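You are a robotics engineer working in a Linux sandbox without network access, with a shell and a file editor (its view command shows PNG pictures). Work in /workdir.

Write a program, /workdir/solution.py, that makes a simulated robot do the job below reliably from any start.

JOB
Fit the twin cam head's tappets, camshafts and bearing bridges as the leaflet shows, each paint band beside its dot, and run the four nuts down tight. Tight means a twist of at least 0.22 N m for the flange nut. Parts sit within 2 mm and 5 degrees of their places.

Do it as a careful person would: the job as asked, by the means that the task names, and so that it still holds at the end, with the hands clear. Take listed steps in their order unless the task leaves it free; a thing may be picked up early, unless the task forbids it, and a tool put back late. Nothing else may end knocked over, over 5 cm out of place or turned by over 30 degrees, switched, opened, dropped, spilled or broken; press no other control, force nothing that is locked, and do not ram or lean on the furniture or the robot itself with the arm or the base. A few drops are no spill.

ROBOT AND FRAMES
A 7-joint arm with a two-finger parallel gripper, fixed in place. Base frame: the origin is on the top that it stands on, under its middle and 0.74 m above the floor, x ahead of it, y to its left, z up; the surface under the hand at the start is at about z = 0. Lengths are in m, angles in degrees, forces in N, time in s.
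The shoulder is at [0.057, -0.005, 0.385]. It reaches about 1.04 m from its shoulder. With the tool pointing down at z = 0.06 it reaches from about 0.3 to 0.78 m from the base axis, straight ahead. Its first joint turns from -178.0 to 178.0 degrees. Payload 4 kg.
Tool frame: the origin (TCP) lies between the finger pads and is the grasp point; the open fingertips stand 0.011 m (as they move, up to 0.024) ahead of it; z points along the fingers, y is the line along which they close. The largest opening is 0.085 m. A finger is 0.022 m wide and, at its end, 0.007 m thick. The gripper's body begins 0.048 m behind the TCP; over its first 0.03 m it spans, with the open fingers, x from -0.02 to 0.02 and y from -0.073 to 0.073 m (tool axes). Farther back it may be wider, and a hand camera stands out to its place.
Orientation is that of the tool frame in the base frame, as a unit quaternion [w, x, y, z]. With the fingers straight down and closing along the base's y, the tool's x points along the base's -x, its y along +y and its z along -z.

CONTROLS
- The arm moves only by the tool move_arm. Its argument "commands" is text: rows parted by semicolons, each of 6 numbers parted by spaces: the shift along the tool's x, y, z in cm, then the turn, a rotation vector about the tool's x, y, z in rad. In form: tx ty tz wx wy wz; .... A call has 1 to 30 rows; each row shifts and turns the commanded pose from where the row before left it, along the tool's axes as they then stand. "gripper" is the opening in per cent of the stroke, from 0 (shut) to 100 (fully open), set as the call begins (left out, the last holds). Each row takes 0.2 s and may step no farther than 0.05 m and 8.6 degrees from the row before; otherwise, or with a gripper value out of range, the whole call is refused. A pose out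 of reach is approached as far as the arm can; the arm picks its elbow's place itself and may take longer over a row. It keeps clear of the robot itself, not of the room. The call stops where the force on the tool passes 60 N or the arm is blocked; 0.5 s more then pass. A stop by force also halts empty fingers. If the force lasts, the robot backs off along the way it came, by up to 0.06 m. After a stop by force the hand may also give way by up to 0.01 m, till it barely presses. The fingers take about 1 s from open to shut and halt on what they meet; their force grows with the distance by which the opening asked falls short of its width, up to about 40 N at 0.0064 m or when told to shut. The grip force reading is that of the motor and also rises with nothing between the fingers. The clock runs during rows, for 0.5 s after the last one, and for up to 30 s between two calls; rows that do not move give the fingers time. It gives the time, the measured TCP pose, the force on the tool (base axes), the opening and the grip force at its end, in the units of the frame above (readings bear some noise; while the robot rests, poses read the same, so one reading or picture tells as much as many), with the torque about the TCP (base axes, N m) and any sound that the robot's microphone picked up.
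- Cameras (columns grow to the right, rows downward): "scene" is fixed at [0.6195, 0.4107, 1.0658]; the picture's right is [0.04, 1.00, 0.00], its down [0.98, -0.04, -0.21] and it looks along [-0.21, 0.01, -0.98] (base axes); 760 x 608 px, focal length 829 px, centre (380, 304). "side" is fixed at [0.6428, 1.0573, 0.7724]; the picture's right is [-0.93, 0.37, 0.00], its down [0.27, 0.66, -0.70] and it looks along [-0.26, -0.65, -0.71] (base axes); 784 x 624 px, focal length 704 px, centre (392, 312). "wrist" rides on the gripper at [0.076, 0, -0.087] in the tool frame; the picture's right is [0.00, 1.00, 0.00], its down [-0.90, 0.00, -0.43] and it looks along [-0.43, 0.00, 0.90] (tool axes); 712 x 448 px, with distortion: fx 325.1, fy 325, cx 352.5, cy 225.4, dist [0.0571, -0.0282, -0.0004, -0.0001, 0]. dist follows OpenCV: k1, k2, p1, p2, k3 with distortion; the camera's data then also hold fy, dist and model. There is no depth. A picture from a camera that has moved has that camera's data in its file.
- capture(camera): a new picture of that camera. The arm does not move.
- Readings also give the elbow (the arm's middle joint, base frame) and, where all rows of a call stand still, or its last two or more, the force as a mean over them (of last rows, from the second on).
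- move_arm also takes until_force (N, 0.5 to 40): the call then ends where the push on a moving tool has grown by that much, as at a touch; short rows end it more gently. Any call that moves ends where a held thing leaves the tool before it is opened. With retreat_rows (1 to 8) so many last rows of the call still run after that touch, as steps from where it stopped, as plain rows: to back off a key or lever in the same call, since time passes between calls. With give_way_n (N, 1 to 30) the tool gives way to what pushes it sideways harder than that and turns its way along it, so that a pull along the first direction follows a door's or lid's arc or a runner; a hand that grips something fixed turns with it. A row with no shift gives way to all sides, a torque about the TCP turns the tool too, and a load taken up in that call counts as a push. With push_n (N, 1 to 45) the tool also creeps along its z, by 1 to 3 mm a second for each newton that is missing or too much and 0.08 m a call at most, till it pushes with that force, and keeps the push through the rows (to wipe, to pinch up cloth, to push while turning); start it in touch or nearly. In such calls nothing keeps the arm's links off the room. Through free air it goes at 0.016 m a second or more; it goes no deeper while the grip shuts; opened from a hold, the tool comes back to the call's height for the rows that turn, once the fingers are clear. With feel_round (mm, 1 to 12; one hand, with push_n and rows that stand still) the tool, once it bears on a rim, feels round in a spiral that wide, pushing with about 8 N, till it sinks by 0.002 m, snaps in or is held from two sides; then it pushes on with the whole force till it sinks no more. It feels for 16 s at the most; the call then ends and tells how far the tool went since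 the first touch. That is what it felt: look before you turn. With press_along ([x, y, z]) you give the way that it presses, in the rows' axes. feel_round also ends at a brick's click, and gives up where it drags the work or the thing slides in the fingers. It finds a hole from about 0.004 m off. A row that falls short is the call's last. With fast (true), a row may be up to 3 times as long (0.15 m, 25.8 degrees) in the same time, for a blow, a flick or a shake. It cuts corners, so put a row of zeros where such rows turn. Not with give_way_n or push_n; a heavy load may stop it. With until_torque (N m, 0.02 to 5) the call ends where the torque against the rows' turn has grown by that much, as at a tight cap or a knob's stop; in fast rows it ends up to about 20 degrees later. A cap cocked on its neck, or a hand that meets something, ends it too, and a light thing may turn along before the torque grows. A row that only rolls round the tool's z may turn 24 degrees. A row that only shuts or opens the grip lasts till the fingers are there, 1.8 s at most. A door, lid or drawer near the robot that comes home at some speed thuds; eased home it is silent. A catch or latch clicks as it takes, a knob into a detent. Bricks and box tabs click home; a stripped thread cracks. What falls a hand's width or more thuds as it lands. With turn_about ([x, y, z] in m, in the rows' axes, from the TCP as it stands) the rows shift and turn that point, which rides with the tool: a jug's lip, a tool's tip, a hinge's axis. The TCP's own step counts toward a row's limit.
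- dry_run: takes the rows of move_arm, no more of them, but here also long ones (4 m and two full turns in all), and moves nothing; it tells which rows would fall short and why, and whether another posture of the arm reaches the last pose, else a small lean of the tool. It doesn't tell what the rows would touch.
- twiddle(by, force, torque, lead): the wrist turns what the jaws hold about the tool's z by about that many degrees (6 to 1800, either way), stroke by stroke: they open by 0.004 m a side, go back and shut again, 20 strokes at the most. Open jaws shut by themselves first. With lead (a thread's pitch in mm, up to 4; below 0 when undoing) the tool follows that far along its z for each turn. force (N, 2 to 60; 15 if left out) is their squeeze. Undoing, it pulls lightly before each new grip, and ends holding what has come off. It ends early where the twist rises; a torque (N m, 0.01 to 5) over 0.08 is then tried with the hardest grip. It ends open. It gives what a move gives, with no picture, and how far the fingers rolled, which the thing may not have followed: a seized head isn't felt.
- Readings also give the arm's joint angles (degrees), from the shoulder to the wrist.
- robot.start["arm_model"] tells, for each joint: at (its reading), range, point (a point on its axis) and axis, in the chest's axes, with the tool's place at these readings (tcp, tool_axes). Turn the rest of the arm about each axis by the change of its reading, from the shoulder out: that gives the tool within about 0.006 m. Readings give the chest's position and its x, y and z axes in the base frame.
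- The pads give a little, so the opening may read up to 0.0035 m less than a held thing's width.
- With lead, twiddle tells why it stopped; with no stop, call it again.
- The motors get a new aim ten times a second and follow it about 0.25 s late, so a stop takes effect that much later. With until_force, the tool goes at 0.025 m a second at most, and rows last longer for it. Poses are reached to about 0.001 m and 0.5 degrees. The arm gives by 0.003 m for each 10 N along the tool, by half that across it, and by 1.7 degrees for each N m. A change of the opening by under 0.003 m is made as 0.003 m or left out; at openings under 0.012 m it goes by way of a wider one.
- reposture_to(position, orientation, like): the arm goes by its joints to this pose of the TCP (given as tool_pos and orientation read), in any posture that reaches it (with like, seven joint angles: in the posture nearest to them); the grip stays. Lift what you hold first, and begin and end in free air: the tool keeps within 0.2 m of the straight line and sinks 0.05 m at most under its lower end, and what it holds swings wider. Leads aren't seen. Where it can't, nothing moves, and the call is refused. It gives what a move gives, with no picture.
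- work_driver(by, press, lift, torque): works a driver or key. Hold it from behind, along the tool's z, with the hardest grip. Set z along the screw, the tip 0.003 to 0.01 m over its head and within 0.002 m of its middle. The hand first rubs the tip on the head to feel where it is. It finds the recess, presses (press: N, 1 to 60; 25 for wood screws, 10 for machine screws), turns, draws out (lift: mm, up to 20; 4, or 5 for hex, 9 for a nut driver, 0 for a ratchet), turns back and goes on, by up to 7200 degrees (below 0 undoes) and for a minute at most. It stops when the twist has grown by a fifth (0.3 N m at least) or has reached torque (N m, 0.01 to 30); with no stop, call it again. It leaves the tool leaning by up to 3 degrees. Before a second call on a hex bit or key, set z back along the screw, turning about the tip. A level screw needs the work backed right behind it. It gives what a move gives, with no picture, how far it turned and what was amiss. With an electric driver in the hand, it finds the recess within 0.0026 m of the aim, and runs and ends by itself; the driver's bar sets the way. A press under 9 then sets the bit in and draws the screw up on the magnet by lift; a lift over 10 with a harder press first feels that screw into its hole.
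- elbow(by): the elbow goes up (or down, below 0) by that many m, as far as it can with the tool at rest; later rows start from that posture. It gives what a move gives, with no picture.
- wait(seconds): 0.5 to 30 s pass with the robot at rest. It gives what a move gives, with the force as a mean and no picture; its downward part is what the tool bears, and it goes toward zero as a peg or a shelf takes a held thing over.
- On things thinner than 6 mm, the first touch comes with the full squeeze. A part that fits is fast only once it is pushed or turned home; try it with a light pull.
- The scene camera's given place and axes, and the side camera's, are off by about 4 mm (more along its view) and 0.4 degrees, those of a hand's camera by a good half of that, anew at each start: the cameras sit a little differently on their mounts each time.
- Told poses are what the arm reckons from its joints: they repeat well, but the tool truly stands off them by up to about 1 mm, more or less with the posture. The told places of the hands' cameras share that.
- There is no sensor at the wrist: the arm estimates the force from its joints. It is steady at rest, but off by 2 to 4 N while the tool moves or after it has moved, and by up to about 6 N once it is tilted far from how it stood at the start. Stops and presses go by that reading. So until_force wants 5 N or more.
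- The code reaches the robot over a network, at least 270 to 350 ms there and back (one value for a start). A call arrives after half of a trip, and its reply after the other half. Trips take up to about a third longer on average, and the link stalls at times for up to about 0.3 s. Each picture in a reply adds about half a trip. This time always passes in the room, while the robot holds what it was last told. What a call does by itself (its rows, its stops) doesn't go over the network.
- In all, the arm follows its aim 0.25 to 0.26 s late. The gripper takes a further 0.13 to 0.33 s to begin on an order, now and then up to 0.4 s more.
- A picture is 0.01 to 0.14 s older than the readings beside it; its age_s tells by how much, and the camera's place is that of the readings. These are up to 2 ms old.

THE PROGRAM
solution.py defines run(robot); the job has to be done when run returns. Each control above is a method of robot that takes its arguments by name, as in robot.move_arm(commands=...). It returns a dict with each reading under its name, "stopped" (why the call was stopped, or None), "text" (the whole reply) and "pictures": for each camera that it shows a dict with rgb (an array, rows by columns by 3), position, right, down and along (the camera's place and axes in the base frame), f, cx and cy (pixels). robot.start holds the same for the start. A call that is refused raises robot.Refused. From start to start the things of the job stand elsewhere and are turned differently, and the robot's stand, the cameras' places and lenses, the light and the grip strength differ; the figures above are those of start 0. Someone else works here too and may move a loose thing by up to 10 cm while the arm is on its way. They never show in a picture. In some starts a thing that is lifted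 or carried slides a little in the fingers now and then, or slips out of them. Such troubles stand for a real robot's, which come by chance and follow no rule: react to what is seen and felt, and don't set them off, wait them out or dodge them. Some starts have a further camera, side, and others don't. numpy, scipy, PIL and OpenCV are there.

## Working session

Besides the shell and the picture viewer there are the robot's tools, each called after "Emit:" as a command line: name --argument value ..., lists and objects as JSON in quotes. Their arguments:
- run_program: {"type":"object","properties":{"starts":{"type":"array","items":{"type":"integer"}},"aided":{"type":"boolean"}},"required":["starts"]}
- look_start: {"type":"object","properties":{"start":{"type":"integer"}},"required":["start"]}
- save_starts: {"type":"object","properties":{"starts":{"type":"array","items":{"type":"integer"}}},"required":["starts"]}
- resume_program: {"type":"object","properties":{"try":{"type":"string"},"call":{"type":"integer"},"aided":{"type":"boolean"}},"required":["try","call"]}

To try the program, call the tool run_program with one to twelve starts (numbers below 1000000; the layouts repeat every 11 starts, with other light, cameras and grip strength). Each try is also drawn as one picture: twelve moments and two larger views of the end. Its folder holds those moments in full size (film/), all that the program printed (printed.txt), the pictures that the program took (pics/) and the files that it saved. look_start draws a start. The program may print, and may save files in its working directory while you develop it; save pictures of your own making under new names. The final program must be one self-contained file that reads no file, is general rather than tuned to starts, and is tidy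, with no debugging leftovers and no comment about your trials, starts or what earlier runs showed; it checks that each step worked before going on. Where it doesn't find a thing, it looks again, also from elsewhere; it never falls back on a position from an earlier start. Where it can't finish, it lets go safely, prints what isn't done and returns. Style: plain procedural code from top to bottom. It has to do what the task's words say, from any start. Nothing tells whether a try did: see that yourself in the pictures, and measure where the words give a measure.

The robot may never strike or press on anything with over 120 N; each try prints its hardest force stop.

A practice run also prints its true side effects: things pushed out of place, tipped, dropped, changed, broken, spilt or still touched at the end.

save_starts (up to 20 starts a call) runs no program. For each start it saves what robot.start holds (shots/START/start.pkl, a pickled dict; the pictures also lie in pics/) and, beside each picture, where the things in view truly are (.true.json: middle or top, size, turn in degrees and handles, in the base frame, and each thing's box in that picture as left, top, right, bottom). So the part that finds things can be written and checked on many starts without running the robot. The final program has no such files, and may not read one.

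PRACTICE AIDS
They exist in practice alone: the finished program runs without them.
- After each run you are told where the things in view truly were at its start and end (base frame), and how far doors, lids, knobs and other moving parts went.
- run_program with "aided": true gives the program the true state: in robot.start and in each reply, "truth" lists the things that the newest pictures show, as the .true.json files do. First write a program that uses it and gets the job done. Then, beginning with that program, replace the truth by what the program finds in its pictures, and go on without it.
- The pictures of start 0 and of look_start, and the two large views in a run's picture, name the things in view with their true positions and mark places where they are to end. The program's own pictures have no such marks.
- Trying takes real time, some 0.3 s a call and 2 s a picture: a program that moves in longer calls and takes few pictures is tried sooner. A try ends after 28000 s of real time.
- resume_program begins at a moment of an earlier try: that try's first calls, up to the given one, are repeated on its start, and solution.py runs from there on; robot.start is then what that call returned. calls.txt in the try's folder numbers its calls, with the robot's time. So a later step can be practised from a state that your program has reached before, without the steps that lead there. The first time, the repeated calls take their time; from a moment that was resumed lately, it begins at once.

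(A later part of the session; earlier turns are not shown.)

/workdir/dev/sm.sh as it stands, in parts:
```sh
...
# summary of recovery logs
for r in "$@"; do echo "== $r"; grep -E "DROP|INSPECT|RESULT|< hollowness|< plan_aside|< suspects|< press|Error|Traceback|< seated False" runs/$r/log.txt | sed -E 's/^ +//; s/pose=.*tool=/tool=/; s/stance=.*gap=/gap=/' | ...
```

View /workdir/w/b.png

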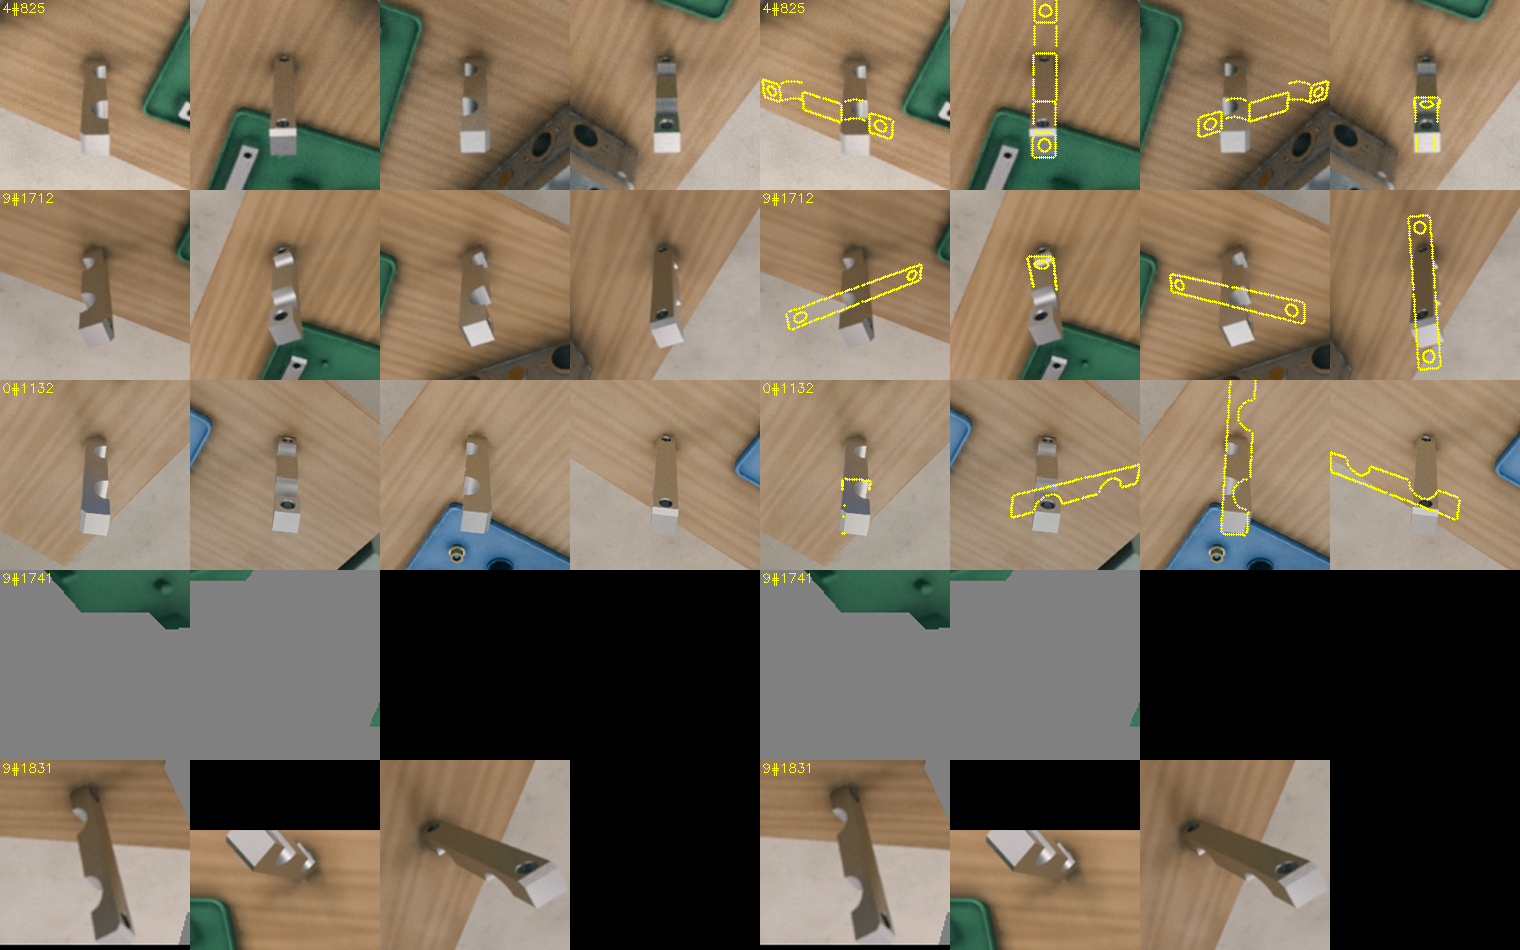

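View /workdir/w/a.png

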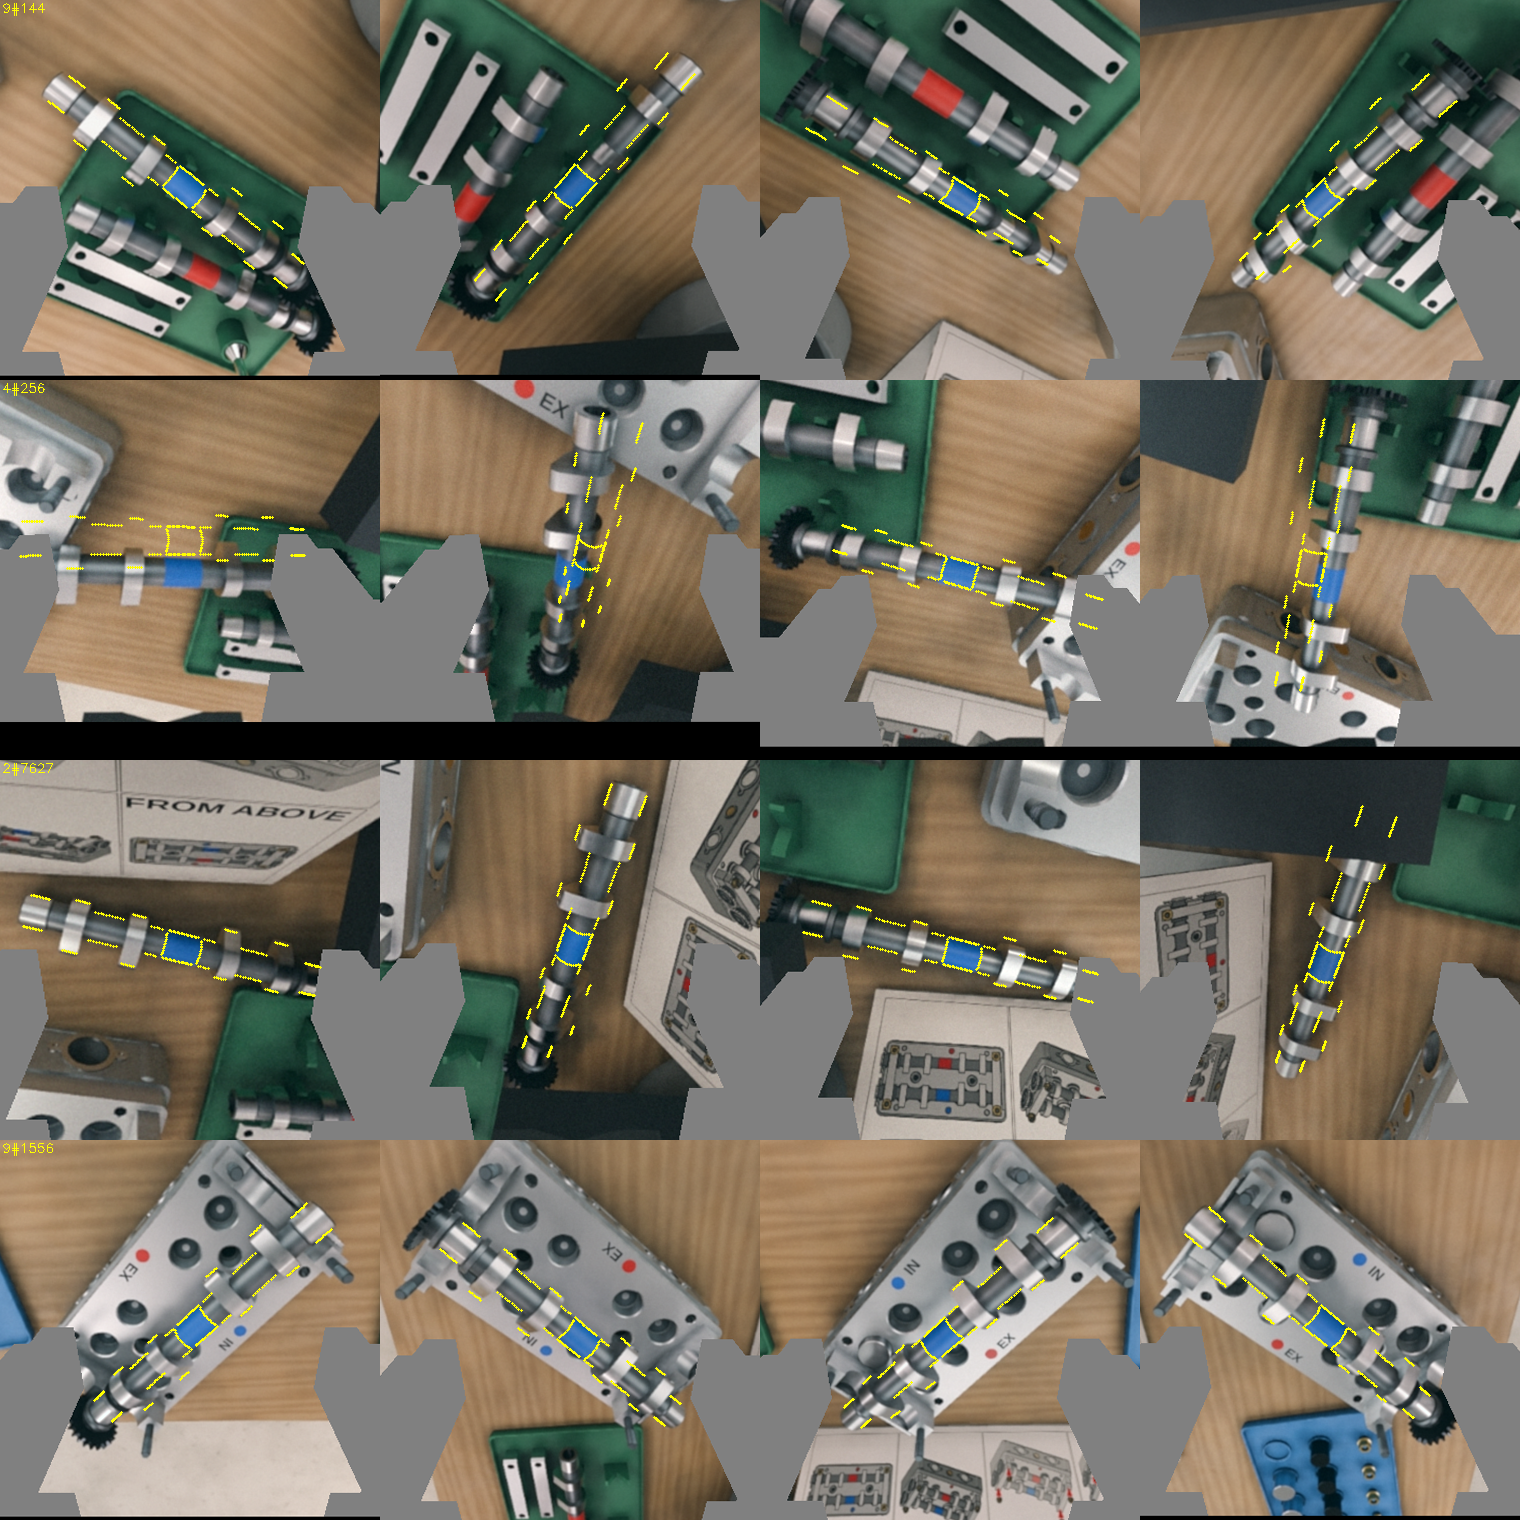

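```bash
cd /workdir && seg(){ n=$(grep -n "INSPECT.* #$2 " runs/$1/log.txt | cut -d: -f1); sed -n "$n,+$3p" runs/$1/log.txt | grep -v " dry \|pic wrist\|< lower_to\|track_head" | sed -E 's/^ +//; s/stance=.*gap=/gap=/; s/stopped in row/STOP/; s/the force on the tool changed.*//' | cut -c1-${4:-190} | head -${5:-20}; echo; }; seg 021_start4 758 60 330 14; seg 021_start4 1060 40 190 9;  seg 021_start9 1465 900 190 30; grep -E "passe|blocked" runs/021_start4/log.txt runs/021_start9/log.txt | sed -E 's/: +/ /' | cut -c6-200
```

```text
INSPECT bridge #758 got [215.1 379.2   8. ] tilt90 truth [215. 379.   8.] y172 tilt90
< find_part  None
> set_aside {kind=bridge pose=<[223.9 377.4   8. ] y78.5 tilt90 to-12> stray=True}
< plan_aside  {price=55.71 pose=<[223.9 377.4   8. ] y78.5 tilt90 to-12> grip=<[-46.   20.4  -9. ] y0.0 tilt90 to-90> tool=<[205.9 334.1  28.4] y78.5 tilt180 to4> width=0.018 rank=2 miss=0 gap=0.03 rest=<[482.7 172.2   8. ] y0.0 tilt90 to-90>}
#762 t1173.1 1r <[163.1 357.2 134.9] y-157.4 l[-0.2  0.2]> e[ 0.2 -0.   0.1] F[-0.3 -0.1  0.3] T-0.20 g29.6/0 j7 59 gap=0.03 
#763 t1177.5 18r <[205.9 334.1 170.1] y78.6 l[-0.1  0.1]> e[ 0.  -0.   0.1] F[-0.8  0.8  0.3] T-0.33 g29.6/0 j7 -43  
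#765 t1185.4 31r <[205.9 334.4  49. ] y78.6 l[-0.1  0.1]> e[0.  0.3 0.7] F[-0.6  1.   0.6] T-0.25 g29.6/0 j7 -60 until_force=14 
#766 t1187.5 6r <[205.7 334.5  29.3] y78.7 l[-0.1  0.1]> e[-0.2  0.4  1. ] F[-0.9  0.5  0.6] T-0.30 g29.6/0 j7 -63 until_force=7 
#767 t1189.1 1r <[205.9 334.1  29.2] y78.7 l[-0.1  0.1]> e[ 0.  -0.   0.9] F[-1.   0.4  0.6] T-0.32 g17.9/40 j7 -63 gap=0 
> set_down <[436.7 181.2  29.2] y0.2 l[-0.1  0.1]>
#768 t1191.2 16r <[221.1 324.4 170.6] y73.3 l[ 0.1 -0.1]> e[-215.6  143.2    0.6] F[-1.7  1.1 -0.5] T-0.18 g0.0/33 j7 -45  STOP 6: the held thing left the tool; the commanded pose is now the measured one
< set_down  False
< set_aside  None
> find_part bridge [221.1 324.4   0. ]

INSPECT nut #1060 got [471.3 410.4   4. ] tilt180 truth [605. 388.  15.] y-178 tilt0
< find_part  None
> set_aside {kind=nut pose=<[471.3 410.4   0. ] y160.0 tilt180 to-20> stray=True}
< plan_aside  {price=41.11 pose=<[471.3 410.4   0. ] y160.0 tilt180 to-20> grip=<[ -4.6  -0.  -27.4] y180.0 tilt20 to0> tool=<[475.6 408.9  27.4] y-20.0 l[-20.   0.]> width=0.0174 rank=1 mis
#1064 t2186.9 1r <[461.7 410.4  53.7] y179.9 tilt180 to0> e[ 0.  -0.2  0.1] F[-0.8  0.5  0.1] T-0.32 g29.3/0 j7 92 gap=0.0294 hardest press of base, trunk or arm so far: 55 N ; stops so far:
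#1065 t2194.0 30r <[475.8 408.6 170.7] y-20.2 l[-20.1   0. ]> e[ 0.2 -0.3  0.7] F[-0.5  0.7  0.2] T-0.49 g29.3/0 j7 -72  hardest press of base, trunk or arm so far: 55 N ; stops so far: 12, 
#1067 t2201.9 31r <[477.  407.9  48. ] y-20.1 l[-20.1   0.1]> e[ 1.4 -1.   0.6] F[-1.3 -0.6  0.8] T-0.37 g29.3/0 j7 -70 until_force=14 hardest press of base, trunk or arm so far: 55 N ; stop
#1068 t2203.9 6r <[475.7 408.7  27.5] y-20.0 l[-20.1  -0.1]> e[ 0.1 -0.2  0.1] F[-1.4  0.4  0.3] T-0.24 g29.3/0 j7 -70 until_force=7 hardest press of base, trunk or arm so far: 55 N ; stops 
#1069 t2205.8 1r <[475.9 408.6  27.7] y-20.1 l[-20.1  -0.1]> e[ 0.3 -0.3  0.3] F[-1.5  0.4  0.7] T-0.24 g15.6/40 j7 -70 gap=0 hardest press of base, trunk or arm so far: 55 N ; stops so far:

INSPECT inlet camshaft #1465 got [201.  178.5  38. ] tilt12 truth [196. 183.  32.] y139 tilt11
< plan_for  {grip=<[10.5  0.7  6.4] y-0.3 l[-6. -6.]> take=<[201.  178.5  38. ] y139.1 tilt12 to49> put=<[ 0. 28. 86.] y0.0>}
> pick {kind=inlet camshaft pose=<[201.  178.5  38. ] y139.1 tilt12 to49> stray=True} {grip=<[10.5  0.7  6.4] y-0.3 l[-6. -6.]> take=<[201.  178.5  38. ] y139.1 tilt12 to49> put=<[ 0. 28. 86
#1494 t1043.6 1r <[219.3 135.4 162.2] y-83.6 l[ 5.6 -5.6]> e[-0.3 -0.  -0.2] F[-0.4 -0.6 -1.3] T0.10 g28.4/0 j7 -150 gap=0.028 
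#1495 t1050.4 29r <[193.9 185.7 170.8] y139.6 l[-6.2  5.8]> e[ 0.3 -0.2  0.8] F[-1.  -0.1 -0.7] T-0.08 g28.4/0 j7 -5  
< fit pick {inlet camshaft <[200.8 181.   37.5] y141.1 tilt12 to49> n133 s0.90 m0.50 d[ 1.9 -1.8 -0.2] [ 0. -0.  2.]}
#1497 t1052.5 3r <[192.4 186.9  92.9] y141.3 l[-5.6  6. ]> e[-0.7 -1.2  0.4] F[-0.4  0.1 -0.2] T0.21 g28.4/0 j7 -10  
< fit pick {inlet camshaft <[200.5 181.1  37.2] y141.3 tilt12 to49> n227 s0.77 m0.45 d[ 0.3 -0.1 -0.8] [ 0.  -0.   0.2]}
#1499 t1056.5 13r <[192.5 188.4  43.7] y141.9 l[-5.5  6.1]> e[-0.3  0.2 -0.9] F[-1.7 -0.3  0.2] T0.05 g28.4/0 j7 -12 until_force=7 
#1500 t1058.2 1r <[192.8 188.8  43.5] y140.7 l[-5.7  6. ]> e[ 0.   0.6 -1.1] F[-1.1  1.7  0.8] T-0.35 g20.0/36 j7 -13 gap=0 
< pick  True
> insert {grip=<[10.5  0.7  6.4] y-0.3 l[-6. -6.]> take=<[201.  178.5  38. ] y139.1 tilt12 to49> put=<[ 0. 28. 86.] y0.0>}
#1501 t1063.8 24r <[484.8  31.5 169.3] y4.3 l[-6.  -5.9]> e[ 0.   0.5 -0.7] F[-1.2  1.  -6.4] T-0.09 g19.7/36 j7 -58  
< fit measure_held {inlet camshaft <[476.9  29.8 164. ] y5.4> n14 s0.35 m0.32 d[ 2.9 -0.6  0. ] [ 0.  -0.1 -0. ]}
< fit measure_held {inlet camshaft <[474.   29.8 161.3] y5.4> n15 s0.36 m0.31 d[-0.  -0.3 -0.2] [-0. -0. -0.]}
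#1503 t1065.9 3r <[484.7  31.6 120.8] y3.8 l[-5.9 -6. ]> e[-0.2  0.3 -0.7] F[-1.3 -0.5 -4.9] T0.10 g19.7/36 j7 -61  
#1505 t1068.0 3r <[484.8  31.  110.2] y3.7 l[-5.9 -6. ]> e[-0.1 -0.1 -0.3] F[-1.   0.3 -5.5] T0.08 g19.7/36 j7 -61 until_force=8 
#1506 t1069.6 5r <[486.1  31.3 107. ] y3.8 l[-5.8 -6. ]> e[ 1.2  0.2 14.6] F[ 1.   1.2 -7. ] T0.00 g19.7/36 j7 -62 until_force=8 STOP 3: 
#1507 t1071.2 4r <[486.9  32.6  97.3] y4.3 l[-5.8 -5.9]> e[2.  1.5 4.9] F[1.5 2.9 5.5] T0.41 g19.7/36 j7 -61 until_force=18 
#1508 t1088.3 2r <[484.9  29.8  97. ] y2.8 l[-5.  -6.2]> e[-0.  -1.3  4.6] F[-2.  -0.1  2.5] T0.69 g20.0/36 j7 -62 push_n=10 feel_round=3 press_along=[0.1036 -0.1044 0.9891] the tool went si
< feel_in  0.004568
#1509 t1090.0 4r <[485.1  31.5 168. ] y2.8 l[-5.9 -6.1]> e[ 0.2  0.4 -2. ] F[-0.9  0.7 -6.2] T-0.03 g19.7/36 j7 -58  
< fit measure_held {inlet camshaft <[477.2  30.8 162. ] y3.9> n28 s0.68 m0.41 d[ 2.8 -0.3 -0.3] [ 0.  -0.1 -0. ]}
< fit measure_held {inlet camshaft <[474.5  30.2 159.8] y3.9> n27 s0.66 m0.44 d[ 0.  -0.8  0.1] [-0.  0. -0.]}
#1511 t1092.0 3r <[483.3  28.8 121.1] y3.6 l[-6.  -5.9]> e[ 0.2 -0.1 -0.4] F[-0.4  0.5 -4.8] T0.07 g19.7/36 j7 -60  
#1513 t1094.1 3r <[482.4  27.6 110.5] y3.6 l[-5.8 -5.9]> e[ 0.  -0.5  0. ] F[ 0.6  1.3 -5.5] T0.27 g19.2/36 j7 -60 until_force=8 
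#1514 t1096.2 5r <[483.7  29.5  97.6] y3.9 l[-5.8 -5.9]> e[1.3 1.4 5.2] F[ 0.2  1.2 -4. ] T0.13 g19.7/36 j7 -60 until_force=8 STOP 5: 
#1515 t1097.5 2r <[483.6  29.7  97.2] y3.9 l[-5.7 -6. ]> e[1.2 1.6 4.8] F[-0.9  2.9  6. ] T0.29 g19.7/36 j7 -61 until_force=18 
#1516 t1114.5 2r <[481.5  25.9  97. ] y1.8 l[-5.3 -6.3]> e[-0.9 -2.2  4.6] F[-0.6  0.8  3.6] T0.80 g20.0/36 j7 -61 push_n=10 feel_round=3 press_along=[0.1036 -0.1044 0.9891] the tool went si
< feel_in  0.004575

021_start4/log.txt #950 t1838.7 19r <[ 319.2 -125.8  227.3] y-167.6 l[-1.2  1.3]> e[101.6 131.6  15.8] F[0.4 2.5 1.5] T-0.36 g85.5/0 j7 -139  stops so far: 1, the hardest at 76 N ; stopped in row
021_start4/log.txt #951 t1840.1 10r <[ 309.7 -136.9  227.7] y-154.7 l[-2.2  4.3]> e[103.2 176.3  57.7] F[0.4 3.7 4.6] T-0.16 g82.8/1 j7 -131  stops so far: 2, the hardest at 89 N ; stopped in row
021_start4/log.txt #952 t1842.6 18r <[ 315.9 -145.5  214.7] y-111.7 l[-9.  -1.2]> e[ 15.2 131.5  38.5] F[1.9 5.  4. ] T-0.52 g76.8/1 j7 -74  stops so far: 3, the hardest at 89 N ; stopped in row 
021_start4/log.txt #953 t1844.8 24r <[ 304.6 -137.4  213.1] y-77.7 l[-8.8 -1.3]> e[ 87.6 131.   43.1] F[1.1 4.8 3.4] T-0.38 g80.3/0 j7 -51  stops so far: 4, the hardest at 89 N ; stopped in row 8
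021_start4/log.txt #955 t1849.0 13r <[ 335.1 -160.3  206.5] y-110.4 l[-6.8 -1.8]> e[-22.9 109.2  29.3] F[-0.5  3.8  6. ] T-0.08 g85.2/0 j7 -74  stops so far: 5, the hardest at 89 N ; stopped in r
021_start4/log.txt #956 t1850.4 6r <[ 340.7 -161.6  203.7] y-106.7 l[-4.7 -3.4]> e[-110.2  147.3   33.7] F[0.2 2.8 5.3] T-0.20 g86.1/1 j7 -75  stops so far: 6, the hardest at 89 N ; stopped in ro
021_start4/log.txt #957 t1853.9 16r <[ 479.6 -165.9  194.5] y-22.0 l[-2.6  0.3]> e[-41.9  70.9  17.3] F[-1.2  3.6  2.6] T-0.38 g86.1/0 j7 -19  stops so far: 7, the hardest at 89 N ; stopped in ro
021_start4/log.txt #958 t1856.2 16r <[ 455.3 -170.9  194.5] y22.6 l[-0.2 -1.7]> e[13.4 92.9 24.5] F[0.1 2.6 3.3] T-0.29 g86.1/0 j7 15  stops so far: 8, the hardest at 89 N ; stopped in row 8: the
021_start4/log.txt #960 t1858.7 9r <[ 439.  -172.6  193.5] y30.7 l[-0.8 -0.4]> e[186.9  99.2  23.5] F[-0.7  2.6  0.4] T-0.18 g85.5/0 j7 23  the upper arm leant on something, up to 56 N ; hardest 
021_start4/log.txt #961 t1860.2 6r <[ 424.3 -173.9  197.5] y23.8 l[ 0.2 -2.6]> e[88.1 99.3 19.2] F[-0.1  3.9  2.4] T-0.20 g86.1/0 j7 17  the upper arm leant on something, up to 11 N ; hardest pre
021_start4/log.txt #962 t1861.9 17r <[ 404.4 -177.   201. ] y1.3 l[ 0.1 -5. ]> e[159.  140.2  31. ] F[-0.4  3.1  3.7] T-0.46 g86.1/0 j7 -2  hardest press of base, trunk or arm so far: 55 N ; stop
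021_start4/log.txt #963 t1864.9 24r <[ 367.4 -191.2  191.2] y-60.5 l[ 4.4 -9. ]> e[102.9  71.4  21.2] F[1.9 3.5 3.9] T-0.29 g84.8/0 j7 -55  hardest press of base, trunk or arm so far: 55 N ; stop
021_start4/log.txt #1070 t2211.5 21r <[461.8 198.6 228. ] y63.8 l[43.6 -6. ]> e[-10.6  60.4  18. ] F[1.5 4.6 0.9] T-0.32 g15.6/40 j7 -84  the upper arm leant on something, up to 177 N ; hardest p
021_start9/log.txt #1810 t2073.8 14r <[-73.2 409.4 170.1] y-157.2 l[0.2 6.6]> e[-13.   51.4   0.1] F[ 0.2 -0.5 -3.2] T-0.07 g85.3/0 j7 42  stops so far: 1, the hardest at 67 N ; stopped in row 12
021_start9/log.txt #1910 t2445.4 14r <[-85.3 420.9 170.9] y-149.5 l[0.8 4.8]> e[-18.4  56.2   0.9] F[-2.1 -0.2 -3.6] T0.05 g85.3/0 j7 49  stops so far: 2, the hardest at 73 N ; stopped in row 13:
021_start9/log.txt #1956 t2655.9 16r <[ 322.3 -245.   194.8] y-82.3 l[ 1.1 -0.6]> e[-58.1 265.7  24.8] F[-0.5  1.2 -1.5] T-0.17 g85.3/0 j7 -102  the upper arm leant on something, up to 87 N ; har
021_start9/log.txt #1957 t2657.7 11r <[ 355.3 -301.   196.7] y-63.9 l[ 1.3 -1. ]> e[-90.2 162.5  26.7] F[-0.5  0.6 -2.1] T-0.16 g85.3/0 j7 -77  the upper arm leant on something, up to 61 N ; hard
021_start9/log.txt #1958 t2660.0 19r <[ 362.9 -314.9  203.6] y-50.2 l[ 2.7 -1.8]> e[-24.7 150.3  31. ] F[-1.8  0.8 -1.5] T0.04 g85.3/0 j7 -61  the upper arm leant on something, up to 81 N ; harde
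```

```bash
cd /workdir && wc -l src/*.py && cat src/p1.py
```

```text
  426 src/p1.py
  669 src/p2.py
  764 src/p3.py
 1859 total
"""Fit the twin cam head's tappets, camshafts, bearing bridges and nuts.

Lengths are in metres and angles in radians. A pose is a pair (position, 3 x 3 axes).
"""
from collections import namedtuple
from types import SimpleNamespace

import cv2
import numpy as np
from scipy.ndimage import gaussian_filter1d
from scipy.spatial.transform import Rotation

DEG = np.pi / 180
UP = np.array([0.0, 0.0, 1.0])
EYE = np.eye(3)
ORIGIN = np.zeros(3), EYE

# The arm and the hand.
SHOULDER = np.array([0.06, 0.0, 0.385])
WRIST_TO_TCP = 0.3095
WRIST_REACH = (0.255, 0.722)
CAMERA = np.array([0.0756, 0.0, -0.0859])
STROKE = 0.0852
ROLL = 170 * DEG
RELEASE = 0.0045
TRAVEL = 0.17
TALLEST = 0.13

# The head, in its own frame: the blue dot lies towards +y and the sprockets go towards +x.
FACE = 0.062
BORES = (-0.075, -0.0342, 0.0342, 0.075)
CAM_LINE = 0.028
SADDLE = 0.086
PEDESTAL = 0.1025
STUD_LINE = 0.0473
STUD_TOP = 0.115
TAPPET_TOP = 0.070
BRIDGE_TOP = 0.104
NUT_HEIGHT = 0.008
NUT_TOP = BRIDGE_TOP + NUT_HEIGHT
LEAD_IN = 0.003
PITCH = 0.00125
TIGHT = 0.22

# The parts. The origin is the middle of the top face, or of a camshaft's paint band, and x runs
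# along a part, so that the jaws close along y. rest: the origin's height on a tray; bite: how far
# the fingertips reach below the origin; play: what the jaws open beyond the width; entry: how far
# the part slides in to its place; short: how much of that it does by its own weight, since the
# fingers are in the way; slack: how much sooner yet it may be let go.
Part = namedtuple('Part', 'shape tray width height rest bite play entry short slack')
PARTS = {
    'inlet tappet': Part('tappet', 'blue', 0.028, 0.024, 0.029, 0.017, 0.009, 0.016, 0.010, 0.002),
    'exhaust tappet': Part('tappet', 'blue', 0.024, 0.024, 0.029, 0.017, 0.009, 0.016, 0.010, 0.002),
    'inlet camshaft': Part('camshaft', 'green', 0.020, 0.0, 0.032, 0.020, 0.008, 0.014, 0.0, 0.0025),
    'exhaust camshaft': Part('camshaft', 'green', 0.020, 0.0, 0.032, 0.020, 0.008, 0.014, 0.0, 0.0025),
    'bridge': Part('bridge', 'green', 0.016, 0.018, 0.023, 0.015, 0.006, 0.029, 0.007, 0.003),
    'nut': Part('nut', 'blue', 0.013, NUT_HEIGHT, 0.019, 0.0052, 0.008, 0.003, 0.0, 0.0018),
}
FLANGE = 0.0174
TRAY_FLOOR = 0.005
TRAY_RIM = 0.013
CELL = 0.005

# Where on a pad a part may be held: how far along the tool's x from its middle, and from its tip.
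PAD_SPOTS = [(along / 1000, depth / 1000) for along in (0, -2.5, 2.5, -5, 5) for depth in (2.2, 3.5, 6, 10, 15)]

arm = SimpleNamespace()
world = SimpleNamespace()


# ---------------------------------------------------------------- geometry

def vec(*values):
    return np.array(values, float)


def norm(v):
    return np.linalg.norm(v, axis=-1)


def unit(v):
    return v / np.maximum(norm(v), 1e-12)[..., None]


def wrap(angle, period=2 * np.pi):
    return (angle + period / 2) % period - period / 2


def turned(rotation_vector):
    return Rotation.from_rotvec(rotation_vector).as_matrix()


def turn_of(axes):
    return Rotation.from_matrix(axes).as_rotvec()


def spin(yaw):
    return turned(UP * yaw)


def heading(direction):
    return np.arctan2(direction[1], direction[0])


def tilt_of(axes):
    return np.arccos(np.clip(axes[2, 2], -1, 1))


def around(centre, radius, count=16):
    angles = np.arange(count) * 2 * np.pi / count
    return centre + radius * np.c_[np.cos(angles), np.sin(angles), 0 * angles]


def grid_of(halves, steps):
    ranges = [np.arange(-int(half / step), int(half / step) + 1) * step for half, step in zip(halves, steps)]
    return np.stack(np.meshgrid(*ranges), -1).reshape(-1, 3)


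def compose(a, b):
    return a[0] + a[1] @ b[0], a[1] @ b[1]


def inverse(pose):
    return -pose[1].T @ pose[0], pose[1].T


def raised(pose, by):
    return pose[0] + UP * by, pose[1]


def spun(pose, yaw):
    return pose[0], pose[1] @ spin(yaw)


def at_height(pose, z):
    return raised(pose, z - pose[0][2])


def attitude(yaw, lean=(0.0, 0.0)):
    """Tool axes with the camera's side towards yaw and the fingers down, swung that way and to its left by lean."""
    return spin(yaw) @ turned([lean[1], -lean[0], 0.0]) @ np.diag([1.0, -1.0, -1.0])


def yaw_and_lean(axes):
    lean = unit(axes[:2, 2]) * tilt_of(-axes)
    yaw = heading(turned([-lean[1], lean[0], 0.0]) @ axes[:, 0])
    return yaw, lean @ spin(yaw)[:2, :2]


def wrist_of(pose):
    return pose[0] - WRIST_TO_TCP * pose[1][:, 2] - SHOULDER


def in_reach(pose):
    return WRIST_REACH[0] < norm(wrist_of(pose)) < WRIST_REACH[1]


def drawn_in(pose):
    """The pose shifted towards the base as far as it takes to bring it within reach."""
    wrist = wrist_of(pose)
    excess = norm(wrist[:2]) - np.sqrt((WRIST_REACH[1] + 0.008) ** 2 - wrist[2] ** 2)
    return pose[0] - max(excess, 0) * unit(wrist * [1, 1, 0]), pose[1]


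def roll_of(pose):
    """The tool's yaw counted from the arm's own plane."""
    return wrap(yaw_and_lean(pose[1])[0] - heading(wrist_of(pose)))


def tip_length(gap):
    """How far the fingertips stand ahead of the TCP at this opening."""
    return np.sqrt(0.0571 ** 2 - (gap / 2 - 0.0049) ** 2) - 0.0331


def box(pose, x, y, z):
    """A box with these ranges in the frame of pose, as its own pose and its half sizes."""
    low, high = np.array([x, y, z], float).T
    return compose(pose, ((low + high) / 2, EYE)), np.abs(high - low) / 2


def corners_of(boxes):
    signs = np.stack(np.meshgrid(*[[-1, 1]] * 3), -1).reshape(-1, 3)
    return np.vstack([centre + (signs * half) @ axes.T for (centre, axes), half in boxes])


def finger_boxes(tool, gap):
    tip, inner = tip_length(gap), gap / 2
    boxes = []
    for side in (-1, 1):
        for half, y, z in ((0.011, (inner, inner + 0.007), (tip - 0.038, tip)),
                           (0.009, (inner + 0.006, inner + 0.0135), (tip - 0.04, tip - 0.006)),
                           (0.014, (inner + 0.002, inner + 0.018), (tip - 0.05, tip - 0.036)),
                           (0.018, (inner + 0.004, inner + 0.033), (tip - 0.062, tip - 0.043)),
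                           (0.019, (inner / 2, inner / 2 + 0.052), (-0.06, tip - 0.06))):
            boxes.append(box(tool, (-half, half), side * vec(*y), z))
    return boxes


def hand_boxes(tool, gap):
    return finger_boxes(tool, gap) + [
        box(tool, (-0.02, 0.02), (-0.072, 0.072), (-0.1, -0.05)),
        box(tool, (-0.056, 0.1), (-0.02, 0.02), (-0.17, -0.082)),
        box(tool, (-0.038, 0.038), (-0.038, 0.038), (-0.3, -0.096))]


def part_boxes(kind, pose):
    shape, half = PARTS[kind].shape, PARTS[kind].width / 2
    if shape == 'tappet':
        return [box(spun(pose, yaw * DEG), (-0.87 * half, 0.87 * half), (-0.5 * half, 0.5 * half), (-0.024, 0))
                for yaw in (0, 60, 120)]
    if shape == 'nut':
        return [box(pose, (-0.008, 0.008), (-0.008, 0.008), (-NUT_HEIGHT, 0))]
    if shape == 'bridge':
        return [box(pose, (-0.056, 0.056), (-half, half), (-0.018, 0))]
    lobes = [box(pose, (x - 0.006, x + 0.006), np.sign(x) * vec(-0.015, 0.022), (-0.015, 0.015)) for x in BORES]
    return lobes + [box(pose, (-0.112, 0.121), (-half, half), (-half, half)),
                    box(pose, (0.121, 0.128), (-0.023, 0.023), (-0.012, 0.012)),
                    box(pose, (0.121, 0.128), (-0.012, 0.012), (-0.0235, 0.0235))]


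def hull_of(kind, pose):
    """A part's outermost points."""
    part = PARTS[kind]
    if part.shape == 'tappet':
        rings = [(0, part.width / 2, 24), (-part.height, part.width / 2, 24)]
    elif part.shape == 'nut':
        rings = [(0, 0.007, 24), (-0.0068, FLANGE / 2, 24), (-part.height, FLANGE / 2, 24)]
    else:
        return corners_of(part_boxes(kind, pose))
    return pose[0] + np.vstack([around(z * UP, radius, count) for z, radius, count in rings]) @ pose[1].T


def lowest_of(kind, pose):
    return hull_of(kind, pose)[:, 2].min()


def middle_of(kind, pose):
    return pose[0] - PARTS[kind].height / 2 * pose[1][:, 2]


def deck_boxes(head):
    """What stands on the head's face: pedestals, studs and the parts fitted so far."""
    boxes = []
    for x in (-PEDESTAL, PEDESTAL):
        boxes.append(box(head, (x - 0.008, x + 0.008), (-0.056, 0.056), (FACE, SADDLE)))
        boxes += [box(head, (x - 0.004, x + 0.004), (y - 0.004, y + 0.004), (SADDLE, STUD_TOP))
                  for y in (-STUD_LINE, STUD_LINE)]
    for kind, place in world.fitted:
        boxes += part_boxes(kind, compose(head, place))
    return boxes


def held_boxes(tool):
    return part_boxes(world.kind, compose(tool, world.held)) if world.held else []


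def head_boxes():
    return deck_boxes(world.head) + [box(world.head, (-0.12, 0.12), (-0.065, 0.065), (0, FACE))]


def level_at(point):
    """The height of what a small thing at this point lies on: the head, a tray or the table."""
    for (centre, axes), half in head_boxes()[-1:] + world.pans:
        if (np.abs((point - centre) @ axes)[:2] < half[:2] - 0.003).all():
            return centre[2] + half[2]
    return 0.0


def surface_points(boxes):
    points = [np.zeros((0, 3))]
    for (centre, axes), half in boxes:
        grid = np.stack(np.meshgrid(*[np.linspace(-1, 1, 2 + int(h / 0.003)) for h in half]), -1).reshape(-1, 3)
        points.append(centre + (grid[np.abs(grid).max(1) == 1] * half) @ axes.T)
    return np.vstack(points)


def clearance(tool, gap, points):
    """The least distance between the hand and the points."""
    local = (points - tool[0]) @ tool[1]
    local = local[(np.abs(local - vec(0.02, 0, -0.13)) < vec(0.11, 0.12, 0.18)).all(1)]
    if not len(local):
        return 0.02
    return min(norm(np.maximum(np.abs(local - centre) - half, 0)).min() for (centre, _), half in hand_boxes(ORIGIN, gap))


# ---------------------------------------------------------------- moving

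def take_reading(reply):
    w, x, y, z = reply['orientation']
    arm.pose = vec(*reply['tool_pos']) - arm.bias, Rotation.from_quat([x, y, z, w]).as_matrix()
    arm.gap = reply['finger_gap']
    arm.force = vec(*reply['wrist_force'])
    arm.twist = reply['torque'][2]
    arm.last_joint = reply['joint angles'][6] * DEG
    return reply


def reset_aim():
    """Rows start from the commanded pose, which is not told: begin estimating it anew."""
    arm.aim = arm.pose
    arm.doubt = np.diag([0.0015] * 3 + [0.3 * DEG] * 3) ** 2


def refine_aim():
    """One Kalman step of the commanded pose from the pose at which the tool stands in free air."""
    miss = np.r_[arm.pose[0] - arm.aim[0], turn_of(arm.pose[1] @ arm.aim[1].T)]
    if norm(miss[:3]) > 0.006 or norm(miss[3:]) > 2 * DEG:
        reset_aim()
        return
    noise = np.diag([0.0003] * 3 + [0.15 * DEG] * 3) ** 2
    gain = arm.doubt @ np.linalg.inv(arm.doubt + noise)
    step = gain @ miss
    arm.aim = arm.aim[0] + step[:3], turned(step[3:]) @ arm.aim[1]
    arm.doubt = arm.doubt - gain @ arm.doubt + np.diag([0.00018] * 3 + [0.02 * DEG] * 3) ** 2


def wrist_roll():
    """The roll of the commanded pose; the last joint tells which way round the wrist is wound."""
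    return arm.last_joint + wrap(roll_of(arm.aim) - arm.last_joint)


def path_through(goals, step, turn):
    """Poses from the commanded pose through the goals; the wrist turns the way its joint allows."""
    here, roll, poses = arm.aim, wrist_roll(), []
    for goal in goals:
        (yaw, lean), (_, new_lean) = yaw_and_lean(here[1]), yaw_and_lean(goal[1])
        new_roll = roll + wrap(roll_of(goal) - roll)
        if abs(new_roll) > 185 * DEG and abs(new_roll) > abs(roll) + 5 * DEG:
            new_roll = wrap(new_roll)
        sweep = new_roll - roll + wrap(heading(wrist_of(goal)) - heading(wrist_of(here)))
        count = int(max(norm(goal[0] - here[0]) / step, np.hypot(sweep, norm(new_lean - lean)) / turn)) + 1
        shares = list(np.arange(1, count + 1) / count)
        if 0.012 < norm(goal[0] - here[0]) / count < 0.05:
            shares.insert(-1, 1 - 0.2 / count)
        poses += [drawn_in((here[0] + s * (goal[0] - here[0]), attitude(yaw + s * sweep, lean + s * (new_lean - lean))))
                  for s in shares]
        here, roll = goal, new_roll
    return poses


def rows_of(poses):
    rows = []
    for a, b in zip([arm.aim] + poses, poses):
        shift, axes = compose(inverse(a), b)
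        rows.append(' '.join('%.6f' % v for v in np.r_[100 * shift, turn_of(axes)]))
    return '; '.join(rows)


def feasible(*goals):
    rows = rows_of(path_through(goals, 0.5, 70 * DEG))
    return 'would fall short' not in arm.robot.dry_run(commands=rows)['text']


def follow(poses, gap=None, **options):
    """Run the rows through these poses. Returns why the arm stopped early, or None."""
    if gap is not None:
        options['gripper'] = float(np.clip(100 * gap / STROKE, 0, 100))
    for first in range(0, len(poses), 30):
        start, batch = arm.aim, poses[first:first + 30]
        reply = take_reading(arm.robot.move_arm(commands=rows_of(batch), **options))
        options.pop('gripper', None)
        arm.aim = batch[-1]
        way = arm.aim[0] - start[0]
        drift = np.eye(6)
        drift[:3, 3:] = np.cross(way, EYE)
        arm.doubt = drift @ arm.doubt @ drift.T
        if 'until_force' in options and reply['stopped'] and 'as was asked' in reply['stopped']:
            line = unit(way)
            arm.aim = start[0] + line * ((arm.pose[0] - start[0]) @ line), arm.aim[1]
            arm.doubt[:3, :3] += np.outer(line, line) * 0.0015 ** 2 + EYE * 0.0003 ** 2
            return reply['stopped']
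        if reply['stopped'] or 'out of reach' in reply['text']:
            reset_aim()
            return reply['stopped'] or 'out of reach'
        if 'push_n' in options or norm(arm.pose[0] - arm.aim[0]) > 0.012:
            reset_aim()
    return None


def move(*goals, step=0.04, **options):
    return follow(path_through(goals, step, 8 * DEG), **options)


def lower_to(goal, force=7):
    """Go to the goal slowly, up to the first touch. Returns the height that is left."""
    move(goal, step=0.004, until_force=force)
    return arm.pose[0][2] - goal[0][2]


def hover_over(goal):
    """Sink to a little above the goal, unless something is in the way, and see how far the aim has drifted."""
    if lower_to(raised(goal, 0.02), 14) < 0.005:
        refine_aim()


def feel_in(goal):
    """Rub what is held round on the rim that it bears on, till it sinks in. Returns the height that is left."""
    follow([arm.aim] * 2, push_n=10, feel_round=3, press_along=list(-arm.aim[1][2]))
    return arm.pose[0][2] - goal[0][2]


def set_jaws(gap):
    follow([arm.aim], gap=gap)


def roll_by(angle, lift, **options):
    """Shift up or down by lift, then turn about the tool's own axis, anticlockwise as seen from above."""
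    start, count = raised(arm.aim, lift), int(abs(angle) / (15 * DEG)) + 1
    return follow([spun(start, -angle * k / count) for k in range(count + 1)], **options)


def safe_height(axes):
    """The height from which the hand, turned this way, and what it holds are clear of everything on the table."""
    hanging = -lowest_of(world.kind, compose((0 * UP, axes), world.held)) if world.held else 0.0
    return max(TRAVEL, TALLEST + hanging) + 0.04 * (tilt_of(-axes) > 32 * DEG)


def aloft(pose):
    return at_height(pose, max(pose[0][2], safe_height(pose[1])))


def travel(goal, **options):
    """Straight up and across above everything, to the goal. Tells whether the hand got there."""
    height = max(safe_height(arm.aim[1]), safe_height(goal[1]))
    rise = [at_height(arm.aim, height)] if arm.aim[0][2] < height - 0.005 else []
    return not move(*rise, goal, **options) and norm(arm.pose[0] - goal[0]) < 0.01
```

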